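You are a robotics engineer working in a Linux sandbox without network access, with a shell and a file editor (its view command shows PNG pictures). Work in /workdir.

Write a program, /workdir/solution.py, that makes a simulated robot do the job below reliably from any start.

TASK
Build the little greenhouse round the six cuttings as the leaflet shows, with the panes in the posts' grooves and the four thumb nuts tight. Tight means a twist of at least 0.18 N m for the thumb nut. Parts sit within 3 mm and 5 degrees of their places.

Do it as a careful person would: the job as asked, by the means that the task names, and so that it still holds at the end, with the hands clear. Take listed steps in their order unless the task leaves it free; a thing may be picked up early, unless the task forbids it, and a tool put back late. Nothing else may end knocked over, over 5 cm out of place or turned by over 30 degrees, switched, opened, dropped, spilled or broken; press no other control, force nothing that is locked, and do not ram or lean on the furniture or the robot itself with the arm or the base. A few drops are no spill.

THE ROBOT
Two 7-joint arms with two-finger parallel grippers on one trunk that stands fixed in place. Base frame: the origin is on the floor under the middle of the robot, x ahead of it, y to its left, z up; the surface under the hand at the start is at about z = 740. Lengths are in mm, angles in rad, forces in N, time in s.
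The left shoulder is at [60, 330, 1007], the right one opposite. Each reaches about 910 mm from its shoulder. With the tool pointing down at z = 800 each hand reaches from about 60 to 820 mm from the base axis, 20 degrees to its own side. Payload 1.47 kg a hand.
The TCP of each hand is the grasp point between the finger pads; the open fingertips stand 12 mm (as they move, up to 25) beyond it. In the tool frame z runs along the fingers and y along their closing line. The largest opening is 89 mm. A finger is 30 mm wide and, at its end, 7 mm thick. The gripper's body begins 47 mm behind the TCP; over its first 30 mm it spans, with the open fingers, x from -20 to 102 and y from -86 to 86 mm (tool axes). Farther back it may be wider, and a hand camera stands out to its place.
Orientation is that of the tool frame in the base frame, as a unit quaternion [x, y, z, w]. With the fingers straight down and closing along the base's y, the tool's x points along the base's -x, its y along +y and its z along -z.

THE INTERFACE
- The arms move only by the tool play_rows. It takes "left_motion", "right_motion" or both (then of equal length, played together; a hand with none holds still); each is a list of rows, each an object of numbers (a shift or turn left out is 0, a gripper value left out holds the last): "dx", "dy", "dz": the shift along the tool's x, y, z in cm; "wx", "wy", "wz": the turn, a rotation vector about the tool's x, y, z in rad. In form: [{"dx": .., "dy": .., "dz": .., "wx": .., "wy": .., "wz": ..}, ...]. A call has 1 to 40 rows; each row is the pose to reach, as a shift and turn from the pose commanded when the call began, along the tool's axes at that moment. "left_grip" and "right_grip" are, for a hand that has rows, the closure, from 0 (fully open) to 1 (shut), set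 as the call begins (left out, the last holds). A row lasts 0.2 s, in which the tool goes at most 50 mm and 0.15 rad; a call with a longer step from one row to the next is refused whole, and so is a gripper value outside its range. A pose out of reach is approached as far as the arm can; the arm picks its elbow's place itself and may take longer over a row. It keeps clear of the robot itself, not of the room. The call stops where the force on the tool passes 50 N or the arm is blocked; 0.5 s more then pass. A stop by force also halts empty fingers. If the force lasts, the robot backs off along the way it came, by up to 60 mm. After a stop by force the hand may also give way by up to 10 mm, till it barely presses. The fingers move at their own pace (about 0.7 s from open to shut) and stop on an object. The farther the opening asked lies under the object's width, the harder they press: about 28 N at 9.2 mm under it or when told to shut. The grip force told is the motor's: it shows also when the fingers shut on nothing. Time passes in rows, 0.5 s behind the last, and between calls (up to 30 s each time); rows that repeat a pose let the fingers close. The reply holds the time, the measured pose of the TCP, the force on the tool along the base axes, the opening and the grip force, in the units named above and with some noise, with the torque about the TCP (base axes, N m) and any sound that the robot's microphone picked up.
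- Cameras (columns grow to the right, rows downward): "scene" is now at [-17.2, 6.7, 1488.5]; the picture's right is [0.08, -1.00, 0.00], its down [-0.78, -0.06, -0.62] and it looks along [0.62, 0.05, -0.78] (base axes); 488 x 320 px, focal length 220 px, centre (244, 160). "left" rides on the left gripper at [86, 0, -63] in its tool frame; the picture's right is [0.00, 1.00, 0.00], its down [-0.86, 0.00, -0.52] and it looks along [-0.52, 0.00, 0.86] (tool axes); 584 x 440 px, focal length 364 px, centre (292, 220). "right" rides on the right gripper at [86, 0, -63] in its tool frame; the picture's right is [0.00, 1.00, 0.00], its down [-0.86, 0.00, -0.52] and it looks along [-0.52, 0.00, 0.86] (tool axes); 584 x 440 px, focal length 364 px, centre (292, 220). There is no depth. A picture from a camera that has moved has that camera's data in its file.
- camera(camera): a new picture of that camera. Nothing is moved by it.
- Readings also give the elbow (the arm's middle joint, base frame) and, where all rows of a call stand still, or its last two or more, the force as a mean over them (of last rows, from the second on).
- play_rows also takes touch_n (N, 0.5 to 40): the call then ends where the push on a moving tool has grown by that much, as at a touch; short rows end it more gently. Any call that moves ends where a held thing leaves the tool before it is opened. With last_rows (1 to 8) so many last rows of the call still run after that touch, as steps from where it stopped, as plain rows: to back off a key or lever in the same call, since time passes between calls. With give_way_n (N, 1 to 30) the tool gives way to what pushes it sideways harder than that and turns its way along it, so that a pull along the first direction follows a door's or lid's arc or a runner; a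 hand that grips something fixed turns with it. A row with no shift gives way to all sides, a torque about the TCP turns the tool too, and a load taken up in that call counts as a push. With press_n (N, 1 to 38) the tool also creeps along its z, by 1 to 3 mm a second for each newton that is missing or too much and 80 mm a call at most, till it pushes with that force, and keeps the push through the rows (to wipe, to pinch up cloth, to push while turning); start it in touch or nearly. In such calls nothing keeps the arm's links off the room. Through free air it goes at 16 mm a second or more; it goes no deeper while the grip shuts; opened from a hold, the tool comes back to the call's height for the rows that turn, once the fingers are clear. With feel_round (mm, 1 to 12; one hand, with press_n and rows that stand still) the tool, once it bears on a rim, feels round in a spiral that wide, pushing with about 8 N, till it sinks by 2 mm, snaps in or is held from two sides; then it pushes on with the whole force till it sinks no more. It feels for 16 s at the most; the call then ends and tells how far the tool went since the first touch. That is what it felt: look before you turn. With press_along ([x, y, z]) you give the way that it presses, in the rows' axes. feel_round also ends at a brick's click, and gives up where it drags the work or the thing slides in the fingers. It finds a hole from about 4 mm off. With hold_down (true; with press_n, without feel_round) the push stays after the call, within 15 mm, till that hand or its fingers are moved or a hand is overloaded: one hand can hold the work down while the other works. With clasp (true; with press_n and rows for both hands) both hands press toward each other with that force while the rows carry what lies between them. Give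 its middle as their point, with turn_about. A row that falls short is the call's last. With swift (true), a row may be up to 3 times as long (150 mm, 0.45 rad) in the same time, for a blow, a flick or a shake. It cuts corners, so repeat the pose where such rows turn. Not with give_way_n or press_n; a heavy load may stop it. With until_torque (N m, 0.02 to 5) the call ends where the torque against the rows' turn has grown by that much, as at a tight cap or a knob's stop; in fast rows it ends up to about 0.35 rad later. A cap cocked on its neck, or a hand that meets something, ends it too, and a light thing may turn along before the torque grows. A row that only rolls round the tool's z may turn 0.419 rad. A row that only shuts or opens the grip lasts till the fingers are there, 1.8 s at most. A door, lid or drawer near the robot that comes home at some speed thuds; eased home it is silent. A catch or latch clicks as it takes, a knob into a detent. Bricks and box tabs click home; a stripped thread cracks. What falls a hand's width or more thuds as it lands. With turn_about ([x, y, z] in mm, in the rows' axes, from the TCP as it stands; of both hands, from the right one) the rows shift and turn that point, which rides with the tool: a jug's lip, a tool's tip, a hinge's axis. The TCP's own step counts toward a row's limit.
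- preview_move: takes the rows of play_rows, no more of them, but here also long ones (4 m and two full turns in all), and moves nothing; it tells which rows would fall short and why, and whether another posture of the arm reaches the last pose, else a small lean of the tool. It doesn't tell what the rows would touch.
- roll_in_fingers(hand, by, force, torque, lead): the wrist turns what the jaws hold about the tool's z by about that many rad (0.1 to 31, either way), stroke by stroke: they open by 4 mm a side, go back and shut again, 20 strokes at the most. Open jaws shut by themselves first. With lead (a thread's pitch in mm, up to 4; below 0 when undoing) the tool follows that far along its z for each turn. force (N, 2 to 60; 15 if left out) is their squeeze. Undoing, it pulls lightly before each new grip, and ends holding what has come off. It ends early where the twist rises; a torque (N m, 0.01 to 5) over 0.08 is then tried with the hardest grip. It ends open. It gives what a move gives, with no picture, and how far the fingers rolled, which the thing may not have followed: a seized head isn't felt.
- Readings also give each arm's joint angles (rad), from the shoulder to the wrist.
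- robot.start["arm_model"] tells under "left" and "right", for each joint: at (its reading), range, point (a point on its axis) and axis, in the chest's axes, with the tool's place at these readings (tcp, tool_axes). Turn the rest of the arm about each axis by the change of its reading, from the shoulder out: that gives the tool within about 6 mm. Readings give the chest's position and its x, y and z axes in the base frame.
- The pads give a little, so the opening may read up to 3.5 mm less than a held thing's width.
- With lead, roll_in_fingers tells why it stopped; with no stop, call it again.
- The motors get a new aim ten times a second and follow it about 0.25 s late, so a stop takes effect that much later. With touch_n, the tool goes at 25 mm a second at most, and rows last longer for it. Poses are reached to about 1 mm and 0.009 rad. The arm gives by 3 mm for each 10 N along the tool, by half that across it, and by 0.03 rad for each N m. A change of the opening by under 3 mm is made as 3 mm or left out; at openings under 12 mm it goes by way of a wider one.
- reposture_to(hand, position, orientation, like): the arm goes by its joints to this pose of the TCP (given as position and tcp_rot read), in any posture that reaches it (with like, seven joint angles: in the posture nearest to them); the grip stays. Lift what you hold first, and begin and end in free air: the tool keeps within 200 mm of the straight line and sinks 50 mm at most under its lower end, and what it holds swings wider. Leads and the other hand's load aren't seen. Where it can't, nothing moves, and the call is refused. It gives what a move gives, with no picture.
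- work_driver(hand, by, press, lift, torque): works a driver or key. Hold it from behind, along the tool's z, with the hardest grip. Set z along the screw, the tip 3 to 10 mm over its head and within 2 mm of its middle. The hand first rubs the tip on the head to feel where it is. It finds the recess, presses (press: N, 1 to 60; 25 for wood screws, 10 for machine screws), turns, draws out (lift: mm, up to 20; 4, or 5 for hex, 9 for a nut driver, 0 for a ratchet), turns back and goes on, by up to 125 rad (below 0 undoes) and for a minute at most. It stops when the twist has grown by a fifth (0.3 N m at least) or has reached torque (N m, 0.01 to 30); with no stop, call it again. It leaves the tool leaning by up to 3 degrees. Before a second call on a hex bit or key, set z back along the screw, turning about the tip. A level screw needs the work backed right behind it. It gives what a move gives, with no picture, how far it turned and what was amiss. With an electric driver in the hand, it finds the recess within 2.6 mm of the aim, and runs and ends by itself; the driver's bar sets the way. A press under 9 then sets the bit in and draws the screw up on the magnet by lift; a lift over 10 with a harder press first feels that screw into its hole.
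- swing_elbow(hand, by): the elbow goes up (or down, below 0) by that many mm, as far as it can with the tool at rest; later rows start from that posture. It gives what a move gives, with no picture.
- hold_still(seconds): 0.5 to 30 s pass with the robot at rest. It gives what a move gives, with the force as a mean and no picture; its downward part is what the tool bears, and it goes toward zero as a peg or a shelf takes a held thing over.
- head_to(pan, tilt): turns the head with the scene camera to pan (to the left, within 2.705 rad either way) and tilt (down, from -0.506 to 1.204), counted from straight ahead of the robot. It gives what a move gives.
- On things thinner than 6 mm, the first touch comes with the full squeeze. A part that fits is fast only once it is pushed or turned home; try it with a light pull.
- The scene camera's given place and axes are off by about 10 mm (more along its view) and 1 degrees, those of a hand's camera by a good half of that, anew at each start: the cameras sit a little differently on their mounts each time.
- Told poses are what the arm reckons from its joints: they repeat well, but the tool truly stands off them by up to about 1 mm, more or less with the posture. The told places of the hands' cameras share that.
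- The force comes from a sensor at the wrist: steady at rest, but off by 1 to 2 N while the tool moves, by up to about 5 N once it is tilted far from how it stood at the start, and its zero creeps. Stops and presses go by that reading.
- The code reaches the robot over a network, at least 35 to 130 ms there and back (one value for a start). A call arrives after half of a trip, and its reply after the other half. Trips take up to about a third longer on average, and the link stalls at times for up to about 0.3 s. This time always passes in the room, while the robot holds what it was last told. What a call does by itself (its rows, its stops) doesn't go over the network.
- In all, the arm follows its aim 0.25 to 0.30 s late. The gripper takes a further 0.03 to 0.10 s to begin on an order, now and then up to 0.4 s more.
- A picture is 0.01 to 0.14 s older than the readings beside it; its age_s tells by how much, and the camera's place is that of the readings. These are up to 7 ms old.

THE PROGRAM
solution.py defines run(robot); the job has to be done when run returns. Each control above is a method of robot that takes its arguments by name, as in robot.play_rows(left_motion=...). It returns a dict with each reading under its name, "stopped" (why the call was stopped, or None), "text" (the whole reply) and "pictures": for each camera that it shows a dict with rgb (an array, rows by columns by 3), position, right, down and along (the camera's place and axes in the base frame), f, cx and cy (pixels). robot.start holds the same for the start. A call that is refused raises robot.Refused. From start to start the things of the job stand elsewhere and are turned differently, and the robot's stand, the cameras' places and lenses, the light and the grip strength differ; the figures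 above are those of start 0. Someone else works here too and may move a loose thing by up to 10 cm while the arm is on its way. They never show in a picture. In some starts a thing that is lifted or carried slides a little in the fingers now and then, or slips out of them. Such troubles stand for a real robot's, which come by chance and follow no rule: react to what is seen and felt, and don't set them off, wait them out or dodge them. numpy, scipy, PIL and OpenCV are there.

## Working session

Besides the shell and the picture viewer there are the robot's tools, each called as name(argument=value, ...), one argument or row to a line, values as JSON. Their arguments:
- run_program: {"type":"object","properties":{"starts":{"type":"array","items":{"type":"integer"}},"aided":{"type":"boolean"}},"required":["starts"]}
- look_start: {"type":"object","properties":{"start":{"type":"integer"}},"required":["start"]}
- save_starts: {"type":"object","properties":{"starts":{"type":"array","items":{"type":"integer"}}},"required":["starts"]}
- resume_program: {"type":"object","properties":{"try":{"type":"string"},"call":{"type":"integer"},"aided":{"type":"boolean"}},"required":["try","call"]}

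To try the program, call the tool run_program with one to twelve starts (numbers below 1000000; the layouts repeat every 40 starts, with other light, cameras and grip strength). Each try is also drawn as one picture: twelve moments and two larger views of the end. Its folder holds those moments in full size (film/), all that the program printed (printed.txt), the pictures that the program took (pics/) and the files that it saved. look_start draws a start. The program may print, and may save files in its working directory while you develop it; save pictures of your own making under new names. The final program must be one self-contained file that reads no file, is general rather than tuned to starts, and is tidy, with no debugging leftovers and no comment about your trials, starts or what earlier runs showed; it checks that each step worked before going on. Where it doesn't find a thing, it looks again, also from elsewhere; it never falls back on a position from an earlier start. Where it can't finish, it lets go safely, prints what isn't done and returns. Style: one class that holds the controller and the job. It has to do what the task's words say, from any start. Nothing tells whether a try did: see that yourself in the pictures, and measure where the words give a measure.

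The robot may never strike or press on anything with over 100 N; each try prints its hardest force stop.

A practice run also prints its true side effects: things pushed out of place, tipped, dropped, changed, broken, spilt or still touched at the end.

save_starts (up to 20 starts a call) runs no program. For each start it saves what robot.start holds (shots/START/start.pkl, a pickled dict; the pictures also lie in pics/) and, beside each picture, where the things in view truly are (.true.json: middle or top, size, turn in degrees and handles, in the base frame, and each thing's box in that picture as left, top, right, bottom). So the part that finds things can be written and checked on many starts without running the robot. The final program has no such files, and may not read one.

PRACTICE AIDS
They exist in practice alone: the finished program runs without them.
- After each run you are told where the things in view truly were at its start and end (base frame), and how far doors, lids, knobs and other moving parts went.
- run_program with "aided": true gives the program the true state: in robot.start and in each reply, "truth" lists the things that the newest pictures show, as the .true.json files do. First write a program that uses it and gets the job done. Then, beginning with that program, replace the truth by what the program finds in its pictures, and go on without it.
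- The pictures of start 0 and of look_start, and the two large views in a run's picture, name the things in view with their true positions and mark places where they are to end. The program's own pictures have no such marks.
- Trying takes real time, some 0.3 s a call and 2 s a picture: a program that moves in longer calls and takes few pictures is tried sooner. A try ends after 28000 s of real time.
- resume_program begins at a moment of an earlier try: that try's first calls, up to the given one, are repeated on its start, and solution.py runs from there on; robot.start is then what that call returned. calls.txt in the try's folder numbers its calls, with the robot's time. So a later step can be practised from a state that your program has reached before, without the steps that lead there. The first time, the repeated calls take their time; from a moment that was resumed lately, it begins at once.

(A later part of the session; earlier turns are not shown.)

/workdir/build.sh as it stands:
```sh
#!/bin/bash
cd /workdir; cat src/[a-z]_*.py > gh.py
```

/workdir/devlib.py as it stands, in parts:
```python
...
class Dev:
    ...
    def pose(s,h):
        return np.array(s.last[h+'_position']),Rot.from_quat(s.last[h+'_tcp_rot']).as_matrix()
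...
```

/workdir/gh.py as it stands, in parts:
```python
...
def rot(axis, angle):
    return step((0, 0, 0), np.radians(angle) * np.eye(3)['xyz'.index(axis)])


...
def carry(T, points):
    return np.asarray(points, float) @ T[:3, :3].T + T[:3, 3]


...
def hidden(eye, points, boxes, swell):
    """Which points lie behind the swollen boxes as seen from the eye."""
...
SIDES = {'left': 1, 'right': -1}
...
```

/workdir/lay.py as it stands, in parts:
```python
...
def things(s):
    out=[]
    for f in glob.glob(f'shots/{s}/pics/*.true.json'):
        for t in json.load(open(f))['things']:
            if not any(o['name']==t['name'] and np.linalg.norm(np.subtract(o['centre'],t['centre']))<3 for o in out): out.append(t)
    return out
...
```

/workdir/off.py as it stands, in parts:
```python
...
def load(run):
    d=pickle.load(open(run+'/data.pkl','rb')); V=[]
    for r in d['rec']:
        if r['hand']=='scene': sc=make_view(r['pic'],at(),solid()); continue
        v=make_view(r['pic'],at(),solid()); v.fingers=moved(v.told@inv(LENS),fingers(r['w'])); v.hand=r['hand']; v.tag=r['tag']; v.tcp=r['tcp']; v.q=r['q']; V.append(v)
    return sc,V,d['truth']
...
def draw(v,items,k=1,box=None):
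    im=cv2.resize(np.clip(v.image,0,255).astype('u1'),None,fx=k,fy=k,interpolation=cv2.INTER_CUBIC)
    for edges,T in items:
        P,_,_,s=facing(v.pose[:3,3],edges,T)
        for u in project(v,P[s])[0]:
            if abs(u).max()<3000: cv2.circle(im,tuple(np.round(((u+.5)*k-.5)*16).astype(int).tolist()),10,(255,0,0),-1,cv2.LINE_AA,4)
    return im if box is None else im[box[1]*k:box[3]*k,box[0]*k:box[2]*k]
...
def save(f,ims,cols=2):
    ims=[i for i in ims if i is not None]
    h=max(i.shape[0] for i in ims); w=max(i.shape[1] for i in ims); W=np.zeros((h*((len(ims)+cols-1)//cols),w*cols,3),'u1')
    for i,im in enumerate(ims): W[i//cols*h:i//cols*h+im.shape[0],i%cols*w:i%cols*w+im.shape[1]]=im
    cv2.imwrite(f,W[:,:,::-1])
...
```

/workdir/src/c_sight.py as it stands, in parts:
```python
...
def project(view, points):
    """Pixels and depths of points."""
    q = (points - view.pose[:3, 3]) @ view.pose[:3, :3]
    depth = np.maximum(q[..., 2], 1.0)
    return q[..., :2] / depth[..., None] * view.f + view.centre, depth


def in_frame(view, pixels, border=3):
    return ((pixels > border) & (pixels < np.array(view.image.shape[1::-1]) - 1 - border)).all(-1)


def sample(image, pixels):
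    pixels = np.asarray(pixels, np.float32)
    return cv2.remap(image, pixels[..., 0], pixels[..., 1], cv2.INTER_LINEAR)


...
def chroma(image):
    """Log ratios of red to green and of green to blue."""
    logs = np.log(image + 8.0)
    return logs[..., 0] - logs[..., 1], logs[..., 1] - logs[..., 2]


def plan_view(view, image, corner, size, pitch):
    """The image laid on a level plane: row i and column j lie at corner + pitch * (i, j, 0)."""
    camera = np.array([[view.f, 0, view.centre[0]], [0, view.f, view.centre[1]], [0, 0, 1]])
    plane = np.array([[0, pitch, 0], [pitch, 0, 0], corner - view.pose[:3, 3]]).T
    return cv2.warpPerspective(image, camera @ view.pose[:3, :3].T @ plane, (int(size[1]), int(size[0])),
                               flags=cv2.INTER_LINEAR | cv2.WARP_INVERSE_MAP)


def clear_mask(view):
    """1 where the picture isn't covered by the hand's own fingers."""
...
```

```bash
cd /workdir; cat src/e_job.py; cat off.py; cat t7.py; cat lay.py; cat solution.py
```

```text
# ---------------------------------------------------------------- the controller and the job

class Greenhouse:
    """Moves the arms, keeps track of the parts and builds the greenhouse."""

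    def __init__(self, robot):
        self.robot = robot
        self.now = robot.start
        self.lens = {hand: inv(self.tcp(hand)) @ make_view(robot.start['pictures'][hand], at(), solid()).told
                     for hand in SIDES}
        self.mount = {hand: at() for hand in SIDES}
        self.opening = {hand: OPEN for hand in SIDES}
        self.held = {hand: None for hand in SIDES}
        self.base = None
        self.parts = []
        self.fixtures = solid((250, 1200, -1500, 1500, 0, 955))
        self.random = np.random.default_rng(0)

    # ------------------------------------------------------------ moving

    def tcp(self, hand):
        T = at(*self.now[hand + '_position'])
        T[:3, :3] = Rotation.from_quat(self.now[hand + '_tcp_rot']).as_matrix()
        return T

    def roll(self, hand):
        return SIDES[hand] * np.degrees(self.now[hand + '_joint angles'][6])

    def play(self, hand, poses, opening=None, **options):
        """Takes the tool through the poses; returns why it was stopped, or None."""
        if opening is not None:
            self.opening[hand] = opening
            options[hand + '_grip'] = float(np.clip(1 - opening / OPEN, 0, 1))
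        poses = list(poses)
        while poses:
            back, rows = inv(self.tcp(hand)), []
            while poses and len(rows) < 40 and (not rows or norm(turn_of(back @ poses[0])) < 2.6):
                T = back @ poses.pop(0)
                rows.append(dict(zip(('dx', 'dy', 'dz', 'wx', 'wy', 'wz'), np.r_[T[:3, 3] / 10, turn_of(T)].tolist())))
            self.now = self.robot.play_rows(**{hand + '_motion': rows}, **options)
            if self.now['stopped']:
                return self.now['stopped']
        return None

    def slide(self, hand, T, stride=45.0, **options):
        return self.play(hand, glide(hand, self.tcp(hand), T, stride, roll=self.roll(hand)), **options)

    def obstacles(self, *but):
        """Everything that stands in the room, apart from the parts named and those in a hand."""
        but = but + tuple(self.held.values())
        return joined(self.fixtures, *[moved(part.pose, part.kind.solid) for part in self.parts
                                       if not any(part is other for other in but)])

    def body(self, hand):
        """The gripper with what it holds, in the tool's frame."""
        part = self.held[hand]
        if part is None:
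            return gripper(self.opening[hand])
        return joined(gripper(part.width), moved(part.in_hand, part.kind.solid))

    def route(self, hand, goal):
        """Poses that lead to the goal within reach and clear of everything, or None."""
        start, body, things = self.tcp(hand), self.body(hand), self.obstacles()
        margin = min(12.0, 0.7 * min(gap(moved(T, body), things) for T in (start, goal)))

        def raised(T, height, inward):
            toward = unit((SHOULDERS[hand] - T[:3, 3]) * (1, 1, 0))
            T = at(*(inward * toward + max(0, height - T[2, 3]) * UP)) @ T
            for _ in range(12):
                if arm_state(hand, T)[0][0] < 10:
                    T = at(*(10 * toward)) @ T
            return T

        def ways():
            yield []
            for height in (880, 940, 1000, 1060, 1120):
                yield [raised(start, height, 0), raised(goal, height, 0)]
            for _ in range(60):
                height = self.random.uniform(900, 1130)
                yield [raised(T, height - self.random.uniform(0, 60), self.random.uniform(0, 120)) for T in (start, goal)]

        for way in ways():
            stations = [start, *way, goal]
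            legs = [(A, B, self.roll(hand) if apart(A, start) < 150 and A is not goal and i < 2 else None)
                    for i, (A, B) in enumerate(zip(stations, stations[1:])) if not np.allclose(A, B)]
            fine = np.concatenate([[goal]] + [glide(hand, A, B, 10, 3, roll) for A, B, roll in legs])
            spare, bend, _, _ = arm_state(hand, fine)
            if spare.min() > 2 and bend.min() > 15 and gap(moved(fine, body), things) >= margin:
                return [T for A, B, roll in legs for T in glide(hand, A, B, roll=roll)]
        return None

    def travel(self, hand, goal, opening=None):
        """Takes the tool to the goal round whatever is in the way; tells whether it got there."""
        if opening is not None:
            self.opening[hand] = opening
        poses = self.route(hand, goal)
        if poses is None:
            return False
        self.play(hand, poses, opening)
        return apart(self.tcp(hand), goal) < 10 and norm(turn_of(inv(goal) @ self.tcp(hand))) < 0.06

    def rest(self, hand):
        """Puts the hand aside, out of the other's way and of the scene camera's view."""
        home = at(330, 500 * SIDES[hand], 1080) @ DOWN
        if apart(self.tcp(hand), home) > 20:
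            self.travel(hand, home)

    # ------------------------------------------------------------ looking

    def snap(self, hand):
        picture = self.robot.camera(camera=hand)['pictures'][hand]
        return make_view(picture, self.mount[hand], moved(self.tcp(hand), fingers(self.now[hand + '_grip_width'])))

    def vantage(self, hand, point, distance, turn=0.0, tilts=(0, 10, 20, 30, 40)):
        """The tool's pose from which its camera looks most nearly straight down on the point."""
        toward = at(*point) @ rot('z', bearing(point - SHOULDERS[hand]))
        for tilt in tilts:
            T = toward @ rot('y', -tilt) @ rot('z', turn) @ at(z=distance) @ NADIR @ inv(self.lens[hand])
            if reaches(hand, T, 12) and gap(moved(T, self.body(hand)), self.obstacles()) > 12:
                return T
        return None

    def look(self, hand, point, distance, turn=0.0, tilts=(0, 10, 20, 30, 40)):
        """A picture of the point, or None if the hand can't get to see it."""
        T = self.vantage(hand, np.array(point, float), distance, turn, tilts)
        return self.snap(hand) if T is not None and self.travel(hand, T) else None

import pickle,glob,time,sys
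from gh import *
RUNS=sorted(glob.glob('runs/01[12]_*'))
def load(run):
    d=pickle.load(open(run+'/data.pkl','rb')); V=[]
    for r in d['rec']:
        if r['hand']=='scene': sc=make_view(r['pic'],at(),solid()); continue
        v=make_view(r['pic'],at(),solid()); v.fingers=moved(v.told@inv(LENS),fingers(r['w'])); v.hand=r['hand']; v.tag=r['tag']; v.tcp=r['tcp']; v.q=r['q']; V.append(v)
    return sc,V,d['truth']
def calib(sc,V,verbose=False):
    B0,_=spot_base(sc); out={}
    for h in SIDES:
        vs=[v for v in V if v.hand==h and v.tag=='cal']; S=[]; qs=[]
        for v in vs:
            T=top_guesses([v],BASE,B0[:2,3]-230,B0[:2,3]+230,range(-12,13,2),2.0,1)[0]
            T,q=fit([v],BASE.edges,T,(20,20,20,3,3,3),solid()); S.append(T); qs.append(q)
        M,B,e=solve_mount(vs,S)
        for v in V:
            if v.hand==h: v.pose=v.told@M
        out[h]=(M,B)
        if verbose: print(h,np.round(qs,2),'M',M[:3,3].round(1),np.degrees(turn_of(M)).round(2),'B',B[:3,3].round(1),np.degrees(turn_of(B)).round(2),'e %.2f'%e)
    return out
def draw(v,items,k=1,box=None):
    im=cv2.resize(np.clip(v.image,0,255).astype('u1'),None,fx=k,fy=k,interpolation=cv2.INTER_CUBIC)
    for edges,T in items:
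        P,_,_,s=facing(v.pose[:3,3],edges,T)
        for u in project(v,P[s])[0]:
            if abs(u).max()<3000: cv2.circle(im,tuple(np.round(((u+.5)*k-.5)*16).astype(int).tolist()),10,(255,0,0),-1,cv2.LINE_AA,4)
    return im if box is None else im[box[1]*k:box[3]*k,box[0]*k:box[2]*k]
def crop(v,items,P,r=45,k=3):
    u=project(v,np.array(P,float))[0].round().astype(int)
    if not in_frame(v,u,10): return None
    im=np.pad(draw(v,items,k),((r*k,r*k),(r*k,r*k),(0,0))); return im[u[1]*k:(u[1]+2*r)*k,u[0]*k:(u[0]+2*r)*k]
def save(f,ims,cols=2):
    ims=[i for i in ims if i is not None]
    h=max(i.shape[0] for i in ims); w=max(i.shape[1] for i in ims); W=np.zeros((h*((len(ims)+cols-1)//cols),w*cols,3),'u1')
    for i,im in enumerate(ims): W[i//cols*h:i//cols*h+im.shape[0],i%cols*w:i%cols*w+im.shape[1]]=im
    cv2.imwrite(f,W[:,:,::-1])
if __name__=='__main__':
    for run in RUNS:
        sc,V,tr=load(run); t=time.time(); print(run); calib(sc,V,True)
    print(time.time()-t)
import json
def loadpic(f,M,tcp=None,w=OPEN):
    j=json.load(open(f[:-4]+'.json')); j['rgb']=cv2.imread(f)[:,:,::-1]
    v=make_view(j,M,solid()); v.name=f; v.fingers=moved(v.told@inv(LENS),fingers(w)); v.tcp=v.told@inv(LENS); return v
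from off import *
np.set_printoptions(linewidth=200,suppress=True,precision=1)
rnd=np.random.default_rng(0); sorts=[globals()[a] for a in sys.argv[1:]]
for run in RUNS:
    sc,V,tr=load(run); C=calib(sc,V); B=C['right'][1]; pickle.dump((V,tr,B),open('/tmp/'+run[5:]+'.pkl','wb')); b=B[:3,3]
    blk=joined(moved(B,BASE.solid),moved(at(*b),solid((150,300,-215,215,-20,200),(-300,300,-800,-545,-20,60))))
    for sort in sorts:
        t=time.time(); F=detect(V,sort,b[:2]-(240,570),b[:2]+(280,560),blk,rnd); o=[]
        for T,q in F[:sort.count+3]:
            c=carry(T,[0,0,{'cutting':42,'roof':16}.get(sort.name,sort.top/2)]); m=min([(norm(c-t['centre']),t['tilt']) for t in tr if sort.name in t['name']])
            o.append('%.2f/%s/t%.0f%s'%(q,'%.1f'%m[0] if m[0]<30 else str((c-b)[:2].round().astype(int)),tilt_of(T),'(%d)'%m[1] if m[1] and m[0]<30 else ''))
        print(run[9:],sort.name,'%.0fs'%(time.time()-t),' '.join(o))
import json,glob,numpy as np
def things(s):
    out=[]
    for f in glob.glob(f'shots/{s}/pics/*.true.json'):
        for t in json.load(open(f))['things']:
            if not any(o['name']==t['name'] and np.linalg.norm(np.subtract(o['centre'],t['centre']))<3 for o in out): out.append(t)
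    return out
if __name__=='__main__':
  for s in range(40):
    T=things(s); X0,Y0=max([t['centre'][:2] for t in T if 'post' in t['name']],key=lambda c:c[1]); xb,yb=X0+135,Y0-405
    o=[]
    for t in T:
        if 'cutting' in t['name']:
            c=t['centre']; d=min(np.hypot(c[0]-60,c[1]-330),np.hypot(c[0]-60,c[1]+330))
            o.append('(%d,%d y%d%s%s)'%(c[0]-xb,c[1]-yb,(t['yaw']+45)%90-45,' t%d'%t['tilt'] if t['tilt'] else '',' D%d'%d if d>705 else ''))
    print(s,int(xb),int(yb),' '.join(o))
import sys,pickle,time; sys.path.insert(0,'/workdir')
from gh import *
np.set_printoptions(linewidth=200,suppress=True,precision=2)
def run(robot):
    g=Greenhouse(robot); L=at(86,0,-63)@rot('y',-31.15)@rot('z',90)
    f=open('log.txt','w'); h='left'
    def d(A,B): return np.r_[B[:3,3]-A[:3,3],np.degrees(turn_of(B@inv(A)))]
    g.rest(h)
    G=at(550,200,1000)@rot('z',25)@rot('y',-10)@DOWN; g.travel(h,G); g.now=robot.hold_still(seconds=1); A=g.snap(h).told@inv(L)
    def go(tag,row,**k):
        g.now=robot.play_rows(left_motion=[row,row],**k); c=g.snap(h).told@inv(L); print(tag,d(A,c),d(G,g.tcp(h))[:3],file=f)
    for i in range(10): go('y+',dict(dy=.025))
    for i in range(5): go('y-',dict(dy=-.025))
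    for i in range(8): go('wz+',dict(wz=.002))
    for i in range(5): go('wz-',dict(wz=-.002))
    for i in range(6): go('y+ touch',dict(dy=.025),touch_n=10)
    for i in range(6): go('y+ give',dict(dy=.025),give_way_n=10)
    f.close()
```

View /workdir/start0/pics/000_scene.png

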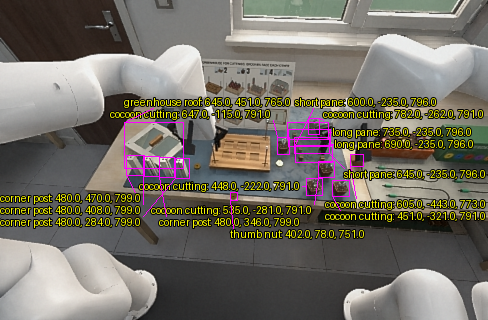

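```bash
cd /workdir; python3 lay.py; ls runs; time python3 t7.py POST ROOF LONG_PANE SHORT_PANE
```

```text
0 615 65 (-167,-287 y19) (-10,-508 y-2 t66) (32,-180 y10) (-164,-386 y9) (-80,-346 y15) (167,-327 y-12 D725)
1 715 15 (-159,-43 y-2) (-159,-344 y-15) (6,-427 y-24) (-186,-499 y-4 t83) (-75,-428 y24) (1,-175 y-36)
2 715 65 (-180,-140 y16) (-160,-305 y0) (-182,-478 y21 t19) (-39,-182 y-1) (-109,-436 y-14) (-29,-419 y-14)
3 715 15 (-169,-234 y6) (-146,-333 y-13) (24,-414 y-37) (-37,-194 y-9) (-174,-501 y4 t83) (-79,-303 y7)
4 715 -35 (-36,-507 y4 t69) (-176,-151 y-27) (-145,-417 y0) (-67,-183 y34) (-147,-313 y11) (-160,-231 y-19)
5 715 -35 (-120,-369 y17) (-13,-188 y16) (-157,-467 y-39 t20) (-95,-181 y-2) (-152,-286 y24) (-13,-432 y35)
6 665 115 (-189,78 y-36) (-101,-325 y-13) (-152,-418 y8) (-94,-185 y-12) (-5,-447 y3) (167,-307 y14 D784)
7 665 65 (-184,-152 y-35) (-158,-47 y27) (14,-475 y44 t13) (-98,-196 y-3) (187,-354 y44 D793) (-107,-412 y14)
8 665 -35 (-169,-183 y14) (-171,-510 y-2 t67) (0,-426 y-29) (-71,-280 y23) (-185,-270 y-24) (-184,-372 y-19)
9 715 -35 (-174,-245 y-23) (-79,-379 y1) (-152,-438 y-29) (-88,-185 y-19) (7,-166 y22) (-48,-478 y-35 t20)
10 615 -35 (-151,-192 y-42) (-70,-448 y-24) (-186,-388 y-27) (-39,-182 y-25) (-67,-303 y44) (6,-433 y-6)
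11 615 65 (-140,67 y15) (-165,-278 y-6) (-160,-390 y0) (-189,-149 y2) (-58,-261 y-8) (-36,-406 y2)
12 715 -35 (14,-184 y-14) (26,-421 y-33) (-185,-426 y-3) (-131,-230 y-31) (-64,-344 y-38) (-81,-447 y29)
13 665 15 (-198,-276 y13) (-157,-152 y12) (-156,-507 y17 t70) (-12,-422 y-22) (-96,-286 y11) (-104,-384 y33)
14 565 -85 (-200,97 y5) (-83,-329 y-19) (-12,-446 y4) (174,-326 y-37) (-85,-408 y41) (-183,-419 y26)
15 665 115 (-86,-386 y-9) (163,-356 y16 D773) (-171,-356 y36) (-86,-287 y27) (-13,-471 y7) (-134,-76 y-5)
16 615 15 (-137,-147 y-16) (26,-494 y16 t83) (-187,-411 y44) (-52,-178 y20) (174,-339 y-23 D729) (-96,-406 y-40)
17 665 115 (-163,-181 y-27) (107,-166 y9 D764) (-173,-419 y27) (18,-412 y-2) (-52,-188 y27) (202,-278 y31 D824)
18 715 65 (-120,-193 y-24) (-158,-37 y34) (-180,-436 y19) (-75,-496 y5 t83) (17,-412 y30) (177,-381 y-35 D832)
19 615 115 (-171,-292 y-27) (-157,-47 y-19) (-158,-363 y-3) (-81,-173 y35) (-70,-338 y25) (-67,-504 y-21 t72)
20 565 -85 (-141,19 y40) (-185,-311 y15) (-107,-480 y-39 t18) (203,-270 y20 D708) (-130,-177 y17) (-104,-300 y16)
21 665 15 (-186,-179 y-22) (-67,-475 y-7) (18,-418 y-23) (-158,-267 y4) (-82,-305 y0) (-151,-340 y3)
22 565 115 (-171,77 y-39) (-114,-267 y-19) (-95,-400 y-20) (-27,-165 y2) (178,-273 y-13) (-1,-427 y30)
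23 565 -35 (-184,-406 y-14) (-100,-508 y-5 t66) (-187,-337 y18) (-62,-237 y25) (-82,-305 y0) (-193,-146 y-14)
24 715 65 (-187,-378 y-36) (-191,-137 y11) (30,-478 y30 t20) (-172,0 y38) (-110,-391 y-5) (-67,-475 y44 t13)
25 615 -85 (-179,-229 y-25) (4,-446 y27) (-186,-358 y-18) (-164,-71 y2) (195,-345 y-1 D756) (16,-181 y5)
26 565 115 (17,-180 y4) (-141,-136 y0) (-44,-477 y19) (-177,-279 y9) (-177,-376 y38) (216,-284 y-38 D738)
27 715 -35 (-163,-162 y31) (-12,-429 y-5) (-160,-390 y0) (-155,-88 y21) (-162,-504 y13 t67) (-69,-328 y-19)
28 565 65 (-88,-166 y-18) (-51,-494 y14 t83) (-197,-50 y9) (-177,-296 y42) (202,-302 y3 D713) (30,-441 y-24)
29 665 -35 (-171,36 y-35) (-179,-254 y-35) (33,-422 y-2) (-90,-196 y9) (214,-264 y-34 D819) (-68,-428 y35)
30 615 -35 (-184,-220 y-3) (-180,-359 y5) (-168,-427 y-27) (-27,-510 y2 t67) (-48,-180 y-6) (-82,-390 y0)
31 565 15 (-152,-305 y44) (-96,-384 y-15) (-183,-426 y-18) (-145,-7 y-23) (202,-348 y-1 D707) (-5,-422 y10)
32 565 -35 (-153,-171 y16) (-180,-256 y-36) (-187,-431 y-32) (19,-184 y37) (-84,-247 y-34) (-108,-415 y-44)
33 565 15 (-103,-245 y38) (-136,-480 y30 t18) (-174,-289 y-8) (27,-181 y-22) (-71,-478 y-34 t23) (-49,-169 y-14)
34 615 115 (44,-437 y-3) (-156,-72 y35) (-153,-442 y41) (-20,-186 y24) (-101,-240 y6) (-74,-332 y33)
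35 665 65 (-179,-190 y-21) (177,-356 y22 D782) (-157,-304 y-15) (26,-437 y-31) (-128,-372 y-8) (-157,-480 y18 t17)
36 565 65 (-161,-508 y-2 t83) (-24,-197 y1) (-186,-260 y-11) (-186,-150 y43) (174,-371 y17) (-77,-507 y0 t83)
37 665 65 (-188,-393 y-15) (-187,-306 y25) (-117,-494 y8 t83) (-83,-275 y-21) (12,-182 y39) (-36,-498 y-16 t69)
38 565 -35 (-172,-210 y20) (-193,-320 y27) (-160,-390 y0) (-84,-186 y-23) (-97,-285 y-21) (-33,-439 y42)
39 715 -85 (-161,-286 y17) (-189,-46 y-3) (-188,-506 y-15 t65) (-82,-220 y0) (-4,-433 y-16) (-91,-432 y-43)
002_start1
004_start0
005_start0
006_start0
007_start0
008_start0
009_start0
010_start0
011_start0
011_start18
012_start43
012_start53
012_start57
012_start64
012_start68
012_start73
012_start77
012_start79
013_start40
014_start40
start0 post 2s 0.81/1.0/t0 0.77/0.8/t0 0.55/1.0/t0 0.55/1.0/t0 0.20/24.2/t0 0.19/[  85 -379]/t0 0.14/[  -2 -473]/t0
start0 roof 1s 0.83/0.9/t0 0.48/[  1 401]/t0 0.46/29.5/t0 0.40/[ 78 482]/t0
start0 long pane 2s 0.61/2.7/t0 0.44/3.1/t0 0.37/[ -31 -443]/t0 0.36/[  49 -443]/t0 0.30/[  29 -443]/t0
start0 short pane 1s 0.65/2.4/t0 0.63/2.4/t0 0.54/[  74 -277]/t0 0.34/[  35 -443]/t0 0.33/[  82 -443]/t0
start18 post 2s 0.78/1.1/t0 0.78/1.0/t0 0.68/1.0/t0 0.66/0.6/t0 0.29/[161  32]/t0 0.13/[-215 -320]/t0 0.12/[137 345]/t0
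start18 roof 1s 0.73/0.4/t0 0.39/29.6/t1 0.36/[ 25 355]/t0 0.34/[ 67 345]/t0
start18 long pane 1s 0.69/0.4/t0 0.66/0.8/t0 0.37/[ -13 -443]/t0 0.35/[-191 -312]/t0 0.30/[  25 -442]/t0
start18 short pane 1s 0.62/0.8/t0 0.59/[  75 -273]/t0 0.49/[  75 -325]/t0 0.45/[  75 -297]/t0 0.36/[   0 -443]/t0
start43 post 2s 0.86/0.6/t0 0.83/1.1/t0 0.82/1.5/t0 0.81/0.8/t0 0.34/[-83 288]/t0 0.26/[ 94 120]/t0 0.20/23.9/t0
start43 roof 1s 0.85/0.9/t0 0.52/29.4/t0 0.46/[ 19 259]/t0 0.43/[ 49 228]/t0
start43 long pane 1s 0.62/2.1/t0 0.29/[ -20 -487]/t0 0.28/[  27 -487]/t0 0.28/[  46 -487]/t0 0.28/[   0 -487]/t0
start43 short pane 1s 0.64/1.8/t0 0.54/1.9/t0 0.25/[  48 -487]/t0 0.25/[ -23 -487]/t0 0.24/[  32 -446]/t0
start53 post 2s 0.88/0.4/t0 0.82/0.9/t0 0.81/0.7/t0 0.69/1.2/t0 0.20/[163  33]/t0 0.15/24.0/t0 0.13/[109 201]/t0
start53 roof 2s 0.70/1.6/t0 0.38/[108 361]/t0 0.36/29.7/t0 0.34/[ 76 334]/t0
start53 long pane 2s 0.63/0.5/t0 0.39/[ -35 -445]/t0 0.38/[ -11 -445]/t0 0.38/[  -8 -486]/t0 0.36/[  15 -486]/t0
start53 short pane 1s 0.60/0.7/t0 0.51/[  75 -272]/t0 0.48/[  75 -297]/t0 0.35/[ -60 -445]/t0 0.34/[   6 -486]/t0
start57 post 2s 0.83/0.8/t0 0.81/0.6/t0 0.81/0.8/t0 0.75/0.5/t0 0.27/26.6/t0 0.20/[162  32]/t0 0.18/26.9/t0
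start57 roof 1s 0.87/0.6/t0 0.44/[ 52 424]/t0 0.44/29.8/t0 0.40/[ 14 403]/t0
start57 long pane 2s 0.56/0.6/t0 0.38/[ -29 -446]/t0 0.31/[  52 -446]/t0 0.29/[ -58 -487]/t0 0.29/[ -36 -487]/t0
start57 short pane 1s 0.28/[ -47 -446]/t0 0.25/[ -54 -487]/t0 0.25/[  22 -446]/t0 0.25/[  12 -487]/t0 0.24/[ -27 -446]/t0
start64 post 2s 0.78/0.7/t0 0.75/0.8/t0 0.67/0.7/t0 0.64/0.9/t0 0.28/[-101 -403]/t0 0.18/24.0/t0 0.09/[  56 -549]/t0
start64 roof 2s 0.80/0.9/t0 0.45/[ 94 396]/t0 0.39/29.7/t0 0.39/[132 374]/t0
start64 long pane 2s 0.53/0.8/t0 0.50/0.9/t0 0.47/22.1/t0 0.42/24.3/t0 0.29/[  46 -443]/t0
start64 short pane 1s 0.53/0.9/t0 0.52/1.0/t0 0.48/[  75 -272]/t0 0.45/[  75 -316]/t0 0.38/[  75 -298]/t0
start68 post 2s 0.82/0.4/t0 0.82/0.4/t0 0.79/0.3/t0 0.66/0.4/t0 0.16/[ 131 -248]/t0 0.15/25.9/t0 0.12/[ 108 -369]/t0
start68 roof 2s 0.88/0.3/t0 0.45/[ 63 414]/t0 0.45/29.7/t0 0.38/[ 20 409]/t0
start68 long pane 2s 0.74/1.1/t0 0.63/17.1/t0 0.62/2.7/t0 0.57/19.2/t0 0.49/29.4/t0
start68 short pane 1s 0.63/[ 120 -309]/t0 0.60/1.1/t0 0.57/1.1/t0 0.55/[  75 -329]/t0 0.52/[ 120 -292]/t0
start73 post 2s 0.88/1.4/t0 0.83/1.2/t0 0.83/1.1/t0 0.80/1.2/t0 0.18/[164  30]/t0 0.11/[ 105 -382]/t0 0.00/[194 -43]/t0
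start73 roof 2s 0.80/1.2/t0 0.43/[ 48 403]/t0 0.42/28.7/t0 0.38/[ 91 410]/t0
start73 long pane 2s 0.69/0.8/t0 0.66/0.7/t0 0.33/[ 155 -445]/t0 0.32/[  69 -447]/t0 0.31/[-87  -1]/t0
start73 short pane 1s 0.62/1.3/t0 0.59/1.6/t0 0.56/[  75 -297]/t0 0.54/[  75 -272]/t0 0.33/[   9 -488]/t0
start77 post 2s 0.85/1.1/t0 0.83/0.7/t0 0.76/0.8/t0 0.61/0.5/t0 0.26/[139 376]/t0 0.22/[-65 303]/t0 0.20/[-65 374]/t0
start77 roof 2s 0.85/1.4/t0 0.45/29.6/t0 0.43/[ 44 375]/t0 0.41/[ 75 345]/t0
start77 long pane 2s 0.57/2.0/t0 0.56/2.5/t0 0.46/28.4/t0 0.26/[  -1 -448]/t0 0.22/[  84 -446]/t0
start77 short pane 1s 0.60/2.6/t0 0.48/[ 121 -273]/t0 0.47/[  76 -326]/t0 0.46/[  76 -302]/t0 0.45/[  76 -278]/t0
start79 post 2s 0.84/1.2/t0 0.82/1.3/t0 0.79/1.4/t0 0.67/2.0/t0 0.25/[ -7 413]/t0 0.22/[ 61 413]/t0 0.19/[-53 368]/t0
start79 roof 2s 0.84/1.5/t0 0.43/29.1/t0 0.42/[ 30 331]/t0 0.41/[ 60 300]/t0
start79 long pane 2s 0.54/2.0/t0 0.44/[  38 -485]/t0 0.41/[ -29 -485]/t0 0.41/[  58 -485]/t0 0.39/[  -9 -486]/t0
start79 short pane 1s 0.51/1.7/t0 0.47/1.6/t0 0.33/[ -32 -485]/t0 0.31/[  11 -485]/t0 0.29/[  38 -485]/t0
real	1m14.633s
user	1m14.848s
sys	0m1.769s
```

```bash
cd /workdir; cat > t9.py <<'E'
from off import *
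ims=[]
for s in sys.argv[1:]:
    V,tr,B=pickle.load(open(glob.glob('/tmp/01?_start%s.pkl'%s)[0],'rb'))
    vs=[v for v in V if v.hand=='right' and v.tag!='cal']
    for k in (1,3,4): ims.append(draw(vs[k],[]))
save('v/a.png',ims,3)
E
python3 t9.py 57 53 79
```

```text
(no output)
```

View /workdir/v/a.png

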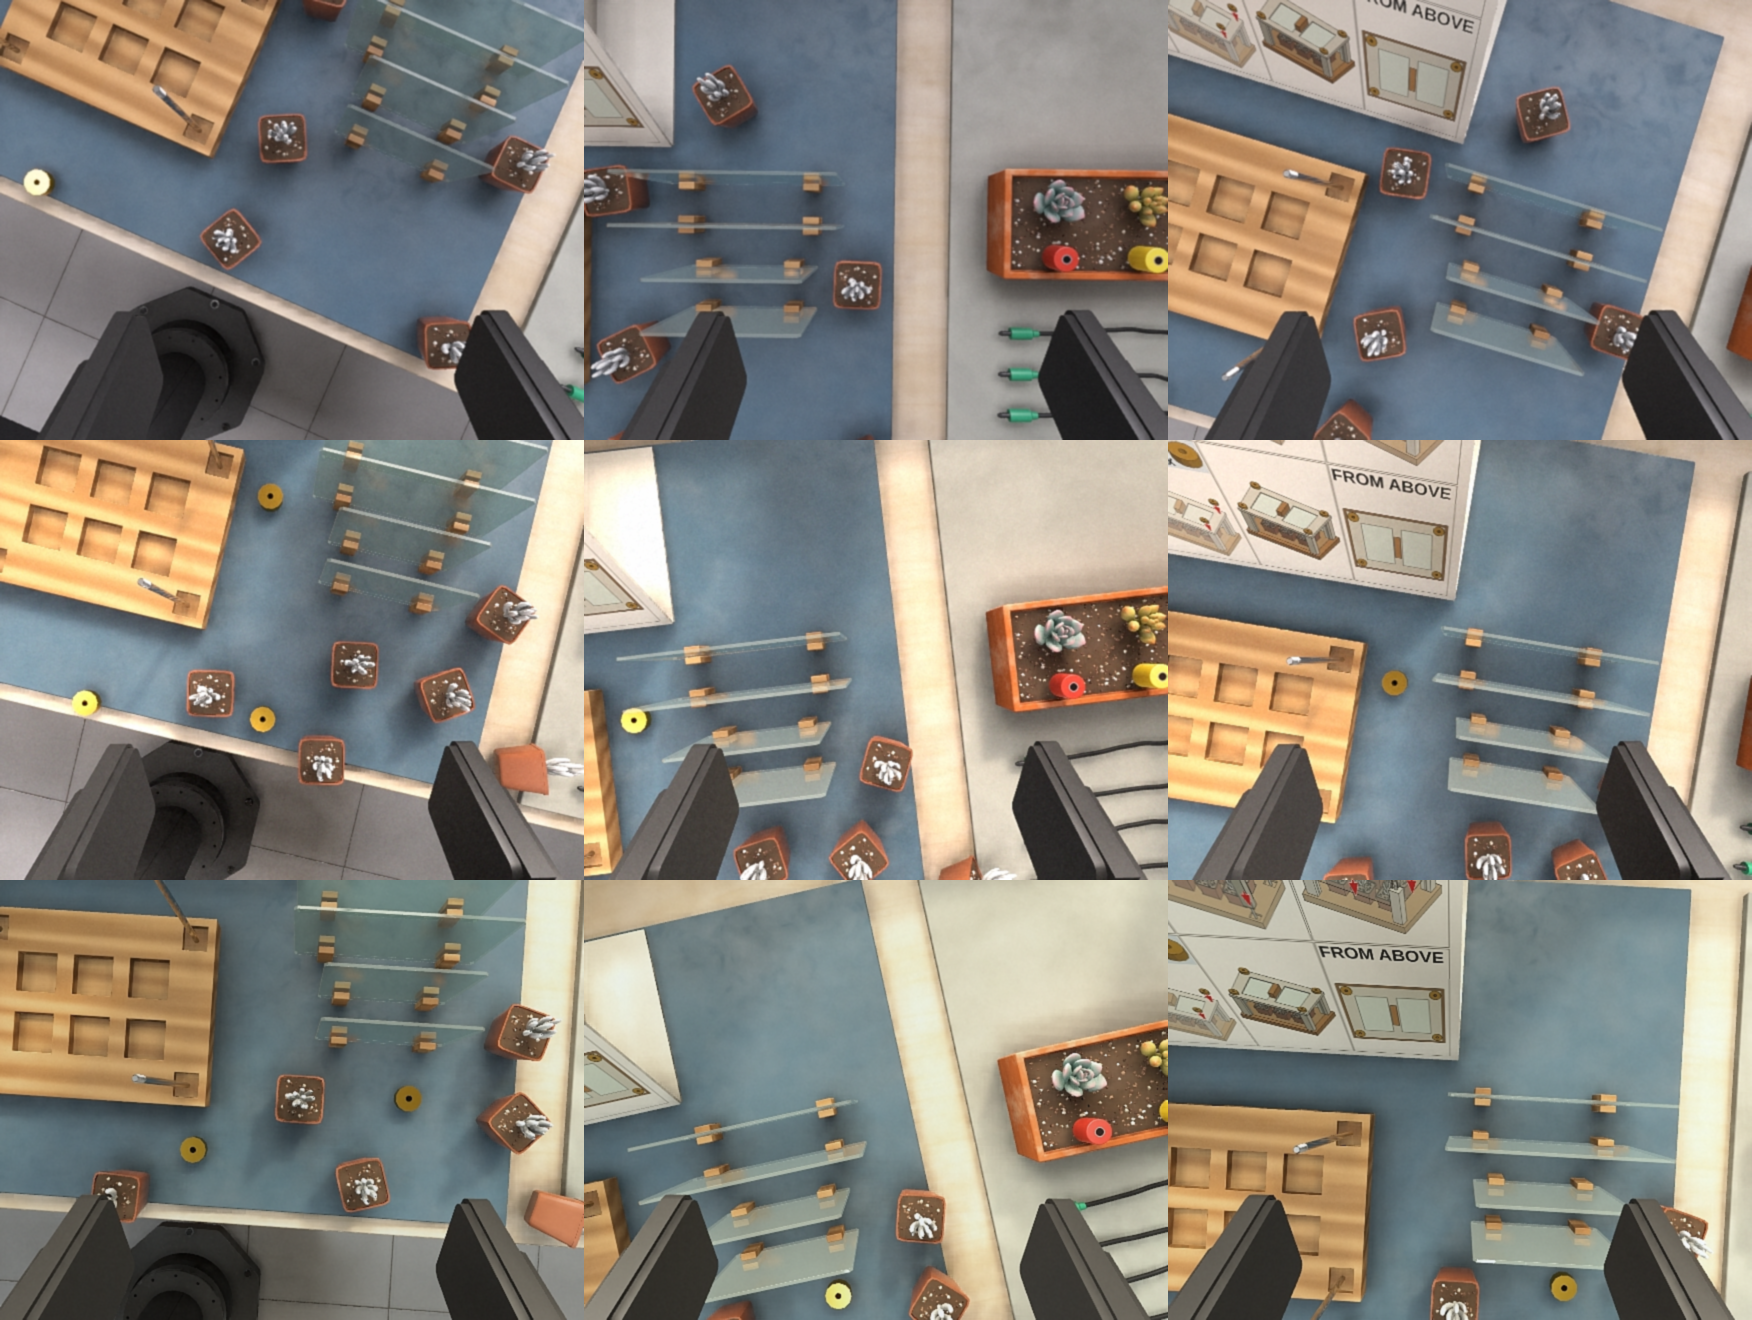

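```bash
cd /workdir; cat > t9.py <<'E'
from off import *
V,tr,B=pickle.load(open(glob.glob('/tmp/01?_start53.pkl')[0],'rb'))
b=B[:3,3]
def pv(vs,z,low,size,pitch,k=1):
    tot=0;cov=0
    for v in vs:
        m=clear_mask(v); c=np.array([*(b[:2]+low),z])
        tot=tot+plan_view(v,v.image*m[...,None],c,size,pitch); cov=cov+plan_view(v,m,c,size,pitch)
    return np.clip(tot/np.maximum(cov,.01)[...,None],0,255).astype('u1')
vs=[v for v in V if v.hand=='right' and v.tag!='cal']
ims=[pv(vs,z,(-40,-400),(360,400),.5) for z in (765,772,779,786)]
ims+=[pv(vs,z,(-10,-680),(360,400),.5) for z in (765,780,795,810)]
save('v/a.png',ims,4)
E
python3 t9.py
```

```text
(no output)
```

View /workdir/v/a.png

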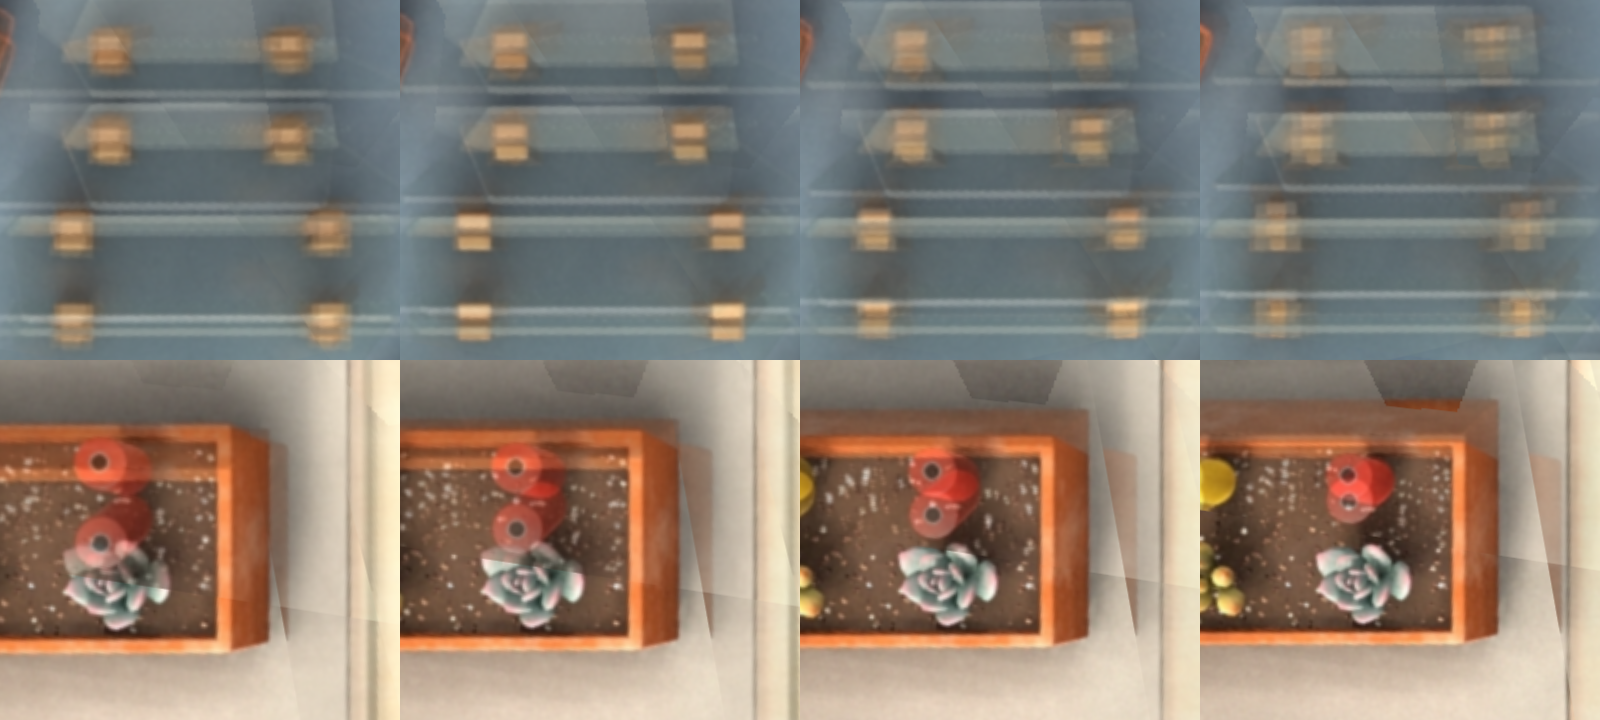

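```bash
cd /workdir; cat > t9.py <<'E'
from off import *
np.set_printoptions(linewidth=200,suppress=True,precision=2)
for f in sorted(glob.glob('/tmp/01?_start*.pkl')):
    V,tr,B=pickle.load(open(f,'rb')); b=B[:3,3]
    def col(v,P):
        u=project(v,np.array(P,float))[0]; ok=in_frame(v,u)&~hidden(v.pose[:3,3],np.array(P,float),v.fingers,5)
        if ok.sum()<3: return np.array([np.nan]*3)
        c=sample(v.image,u[ok][None])[0]; r,y=chroma(c); return np.array([np.median(r),np.median(y),np.median(c[:,1])/100])
    ring_=[b+(x,y,0) for x in np.arange(-190,140,15) for y in np.arange(-440,440,15)]
    wood=[b+(x,y,22) for x in (-60,0,60,85,-85) for y in range(-80,81,20)]
    table=[b+(x,-470,-16) for x in range(-200,200,20)]
    rim=[np.array(t['centre'])+carry(rot('z',t['yaw']+a),[22,k,-.3]) for t in tr if 'cutting' in t['name'] and not t['tilt'] for a in (0,90,180,270) for k in (-10,0,10)]
    o=[]
    for h in SIDES:
        vs=[v for v in V if v.hand==h]
        for nm,P in (('board',ring_),('wood',wood),('table',table),('rim',rim)):
            if h=='left' and nm in('table','rim','wood'): continue
            C=np.array([col(v,P) for v in vs]); C=C[~np.isnan(C[:,0])]
            if len(C): o.append('%s %s±%s'%(nm,np.median(C,0),C.std(0)[:2]))
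    print(f[9:-4],' '.join(o))
E
python3 t9.py
```

```text
start0 board [-0.12 -0.07  1.44]±[0.03 0.03] board [-0.1  -0.05  1.46]±[0.01 0.01] wood [0.22 0.35 2.  ]±[0.05 0.01] table [0.   0.02 2.54]±[0.   0.01] rim [0.28 0.2  1.06]±[0.02 0.03]
start18 board [-0.14 -0.05  1.15]±[0.02 0.05] board [-0.15 -0.06  1.1 ]±[0.01 0.03] wood [0.23 0.38 1.47]±[0. 0.] table [0.06 0.11 2.18]±[0.02 0.  ] rim [0.28 0.15 0.99]±[0.01 0.02]
start43 board [-0.08  0.02  1.32]±[0.04 0.04] board [-0.09  0.    1.2 ]±[0.05 0.05] wood [0.23 0.34 1.66]±[0.   0.01] table [0.07 0.11 2.05]±[0.01 0.  ] rim [0.29 0.15 0.9 ]±[0.03 0.05]
start53 board [-0.14 -0.06  1.25]±[0.03 0.03] board [-0.11 -0.06  1.29]±[0.02 0.02] wood [0.26 0.4  1.86]±[0.05 0.01] table [0.06 0.16 2.37]±[0.01 0.01] rim [0.38 0.23 1.04]±[0.02 0.04]
start57 board [-0.16 -0.14  1.16]±[0.02 0.03] board [-0.12 -0.12  1.1 ]±[0.01 0.01] wood [0.25 0.32 1.59]±[0.01 0.01] table [0.09 0.09 1.98]±[0. 0.] rim [0.32 0.11 0.89]±[0.02 0.02]
start64 board [-0.06 -0.01  1.09]±[0.02 0.03] board [-0.11 -0.06  1.06]±[0.01 0.01] wood [0.27 0.4  1.46]±[0.   0.01] table [0.13 0.17 1.27]±[0.01 0.01] rim [0.32 0.17 0.86]±[0.02 0.02]
start68 board [-0.1  -0.03  1.14]±[0.02 0.03] board [-0.11 -0.02  1.01]±[0.02 0.02] wood [0.28 0.44 1.51]±[0.01 0.01] table [0.13 0.19 1.83]±[0.06 0.03] rim [0.36 0.25 1.1 ]±[0.01 0.02]
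start73 board [-0.12 -0.    1.27]±[0.02 0.02] board [-0.11 -0.    1.24]±[0.01 0.01] wood [0.23 0.43 1.74]±[0.01 0.01] table [-0.    0.1   2.37]±[0.04 0.04] rim [0.32 0.26 1.11]±[0.02 0.03]
start77 board [-0.09 -0.06  1.2 ]±[0.02 0.05] board [-0.13 -0.08  1.13]±[0.01 0.03] wood [0.25 0.38 1.55]±[0.   0.01] table [0.1  0.14 1.84]±[0. 0.] rim [0.26 0.15 0.8 ]±[0.08 0.06]
start79 board [-0.01  0.06  1.35]±[0.03 0.02] board [-0.12 -0.01  1.2 ]±[0.04 0.03] wood [0.23 0.4  1.54]±[0.01 0.01] table [0.05 0.17 2.2 ]±[0.04 0.03] rim [0.31 0.27 0.89]±[0.05 0.05]
```

```bash
cd /workdir
grep -n "roll_in\|press_n" runs/007_start0/calls.txt | cut -c1-260 | head -12; grep -i "roll\|twist" runs/007_start0/printed.txt | cut -c1-500 | head -12; ls runs/014_start40 runs/012_start53 | head -30; python3 -c "
import lay;print(*lay.things(0),sep='\n')" | cut -c1-220
```

```text
20:20 81.8 s roll_in_fingers
22:22 142.3 s roll_in_fingers
24:24 165.5 s roll_in_fingers
26:26 177.3 s roll_in_fingers
roll [540.5, -38.2, 905.0] [0.3, 0.0, -0.1] [0.0, 0.05, 0.02] 38.1 0.1 q7 3.061 None 81.8 ['fingers rolled: 17.279', 'strokes: 7']
roll [539.6, -38.2, 902.5] [0.0, -0.3, -0.1] [0.04, -0.01, 0.0] 38.1 0.1 q7 2.85 None 142.3 ['fingers rolled: 15.359', 'strokes: 6']
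roll [539.5, -38.1, 902.5] [-0.4, 0.0, 0.1] [0.01, -0.06, 0.01] 38.1 0.0 q7 1.251 the twist at the wrist rose to the torque asked for 165.5 ['fingers rolled: 1.414', 'strokes: 3', 'stopped: the twist at the wrist rose to the torque asked for']
roll [539.7, -38.1, 902.4] [-0.4, -0.4, 0.0] [0.06, -0.05, 0.01] 38.1 0.1 q7 1.243 the twist at the wrist rose to the torque asked for 177.3 ['fingers rolled: 0.0', 'strokes: 2', 'stopped: the twist at the wrist rose to the torque asked for']
runs/012_start53:
calls.txt
data.pkl
film
film.png
pics
printed.txt
solution.py

runs/014_start40:
calls.txt
film
film.png
log.txt
pics
printed.txt
solution.py
{'name': 'cocoon cutting', 'centre': [448.0, -222.0, 791.0], 'size': [46.0, 46.0, 84.0], 'yaw': -71.0, 'tilt': 0, 'foot_top_z': [749.0, 833.0], 'box': [306, 178, 322, 195]}
{'name': 'cocoon cutting', 'centre': [605.0, -443.0, 773.0], 'size': [46.0, 46.0, 84.0], 'yaw': -92.0, 'tilt': 66, 'foot_top_z': [735.0, 810.0], 'box': [350, 154, 363, 166]}
{'name': 'cocoon cutting', 'centre': [647.0, -115.0, 791.0], 'size': [46.0, 46.0, 84.0], 'yaw': -80.0, 'tilt': 0, 'foot_top_z': [749.0, 833.0], 'box': [277, 137, 289, 154]}
{'name': 'cocoon cutting', 'centre': [451.0, -321.0, 791.0], 'size': [46.0, 46.0, 84.0], 'yaw': -171.0, 'tilt': 0, 'foot_top_z': [749.0, 833.0], 'box': [332, 180, 349, 196]}
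{'name': 'cocoon cutting', 'centre': [535.0, -281.0, 791.0], 'size': [46.0, 46.0, 84.0], 'yaw': 105.0, 'tilt': 0, 'foot_top_z': [749.0, 833.0], 'box': [318, 161, 334, 177]}
{'name': 'cocoon cutting', 'centre': [782.0, -262.0, 791.0], 'size': [46.0, 46.0, 84.0], 'yaw': -102.0, 'tilt': 0, 'foot_top_z': [749.0, 833.0], 'box': [308, 118, 319, 134]}
{'name': 'corner post', 'centre': [480.0, 470.0, 799.0], 'size': [24.0, 24.0, 100.0], 'yaw': 0.0, 'tilt': 0, 'foot_top_z': [749.0, 849.0], 'box': [126, 155, 144, 175]}
{'name': 'corner post', 'centre': [480.0, 408.0, 799.0], 'size': [24.0, 24.0, 100.0], 'yaw': -180.0, 'tilt': 0, 'foot_top_z': [749.0, 849.0], 'box': [143, 156, 159, 176]}
{'name': 'corner post', 'centre': [480.0, 346.0, 799.0], 'size': [24.0, 24.0, 100.0], 'yaw': -90.0, 'tilt': 0, 'foot_top_z': [749.0, 849.0], 'box': [159, 157, 174, 177]}
{'name': 'corner post', 'centre': [480.0, 284.0, 799.0], 'size': [24.0, 24.0, 100.0], 'yaw': 90.0, 'tilt': 0, 'foot_top_z': [749.0, 849.0], 'box': [175, 158, 189, 178]}
{'name': 'long pane', 'centre': [735.0, -235.0, 796.0], 'size': [191.0, 3.0, 94.0], 'yaw': -90.0, 'tilt': 0, 'foot_top_z': [749.0, 843.0], 'box': [287, 122, 329, 139]}
{'name': 'long pane', 'centre': [690.0, -235.0, 796.0], 'size': [191.0, 3.0, 94.0], 'yaw': -90.0, 'tilt': 0, 'foot_top_z': [749.0, 843.0], 'box': [288, 129, 331, 146]}
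{'name': 'short pane', 'centre': [645.0, -235.0, 796.0], 'size': [135.0, 3.0, 94.0], 'yaw': -90.0, 'tilt': 0, 'foot_top_z': [749.0, 843.0], 'box': [294, 137, 329, 153]}
{'name': 'short pane', 'centre': [600.0, -235.0, 796.0], 'size': [135.0, 3.0, 94.0], 'yaw': -90.0, 'tilt': 0, 'foot_top_z': [749.0, 843.0], 'box': [295, 145, 332, 162]}
{'name': 'greenhouse roof', 'centre': [645.0, 451.0, 765.0], 'size': [236.0, 180.0, 32.0], 'yaw': -118.0, 'tilt': 0, 'foot_top_z': [749.0, 781.0], 'box': [124, 122, 183, 168]}
{'name': 'thumb nut', 'centre': [402.0, 78.0, 751.0], 'size': [27.0, 27.0, 13.0], 'yaw': 154.0, 'tilt': 49, 'foot_top_z': [733.0, 769.0], 'box': [230, 192, 237, 200]}
```

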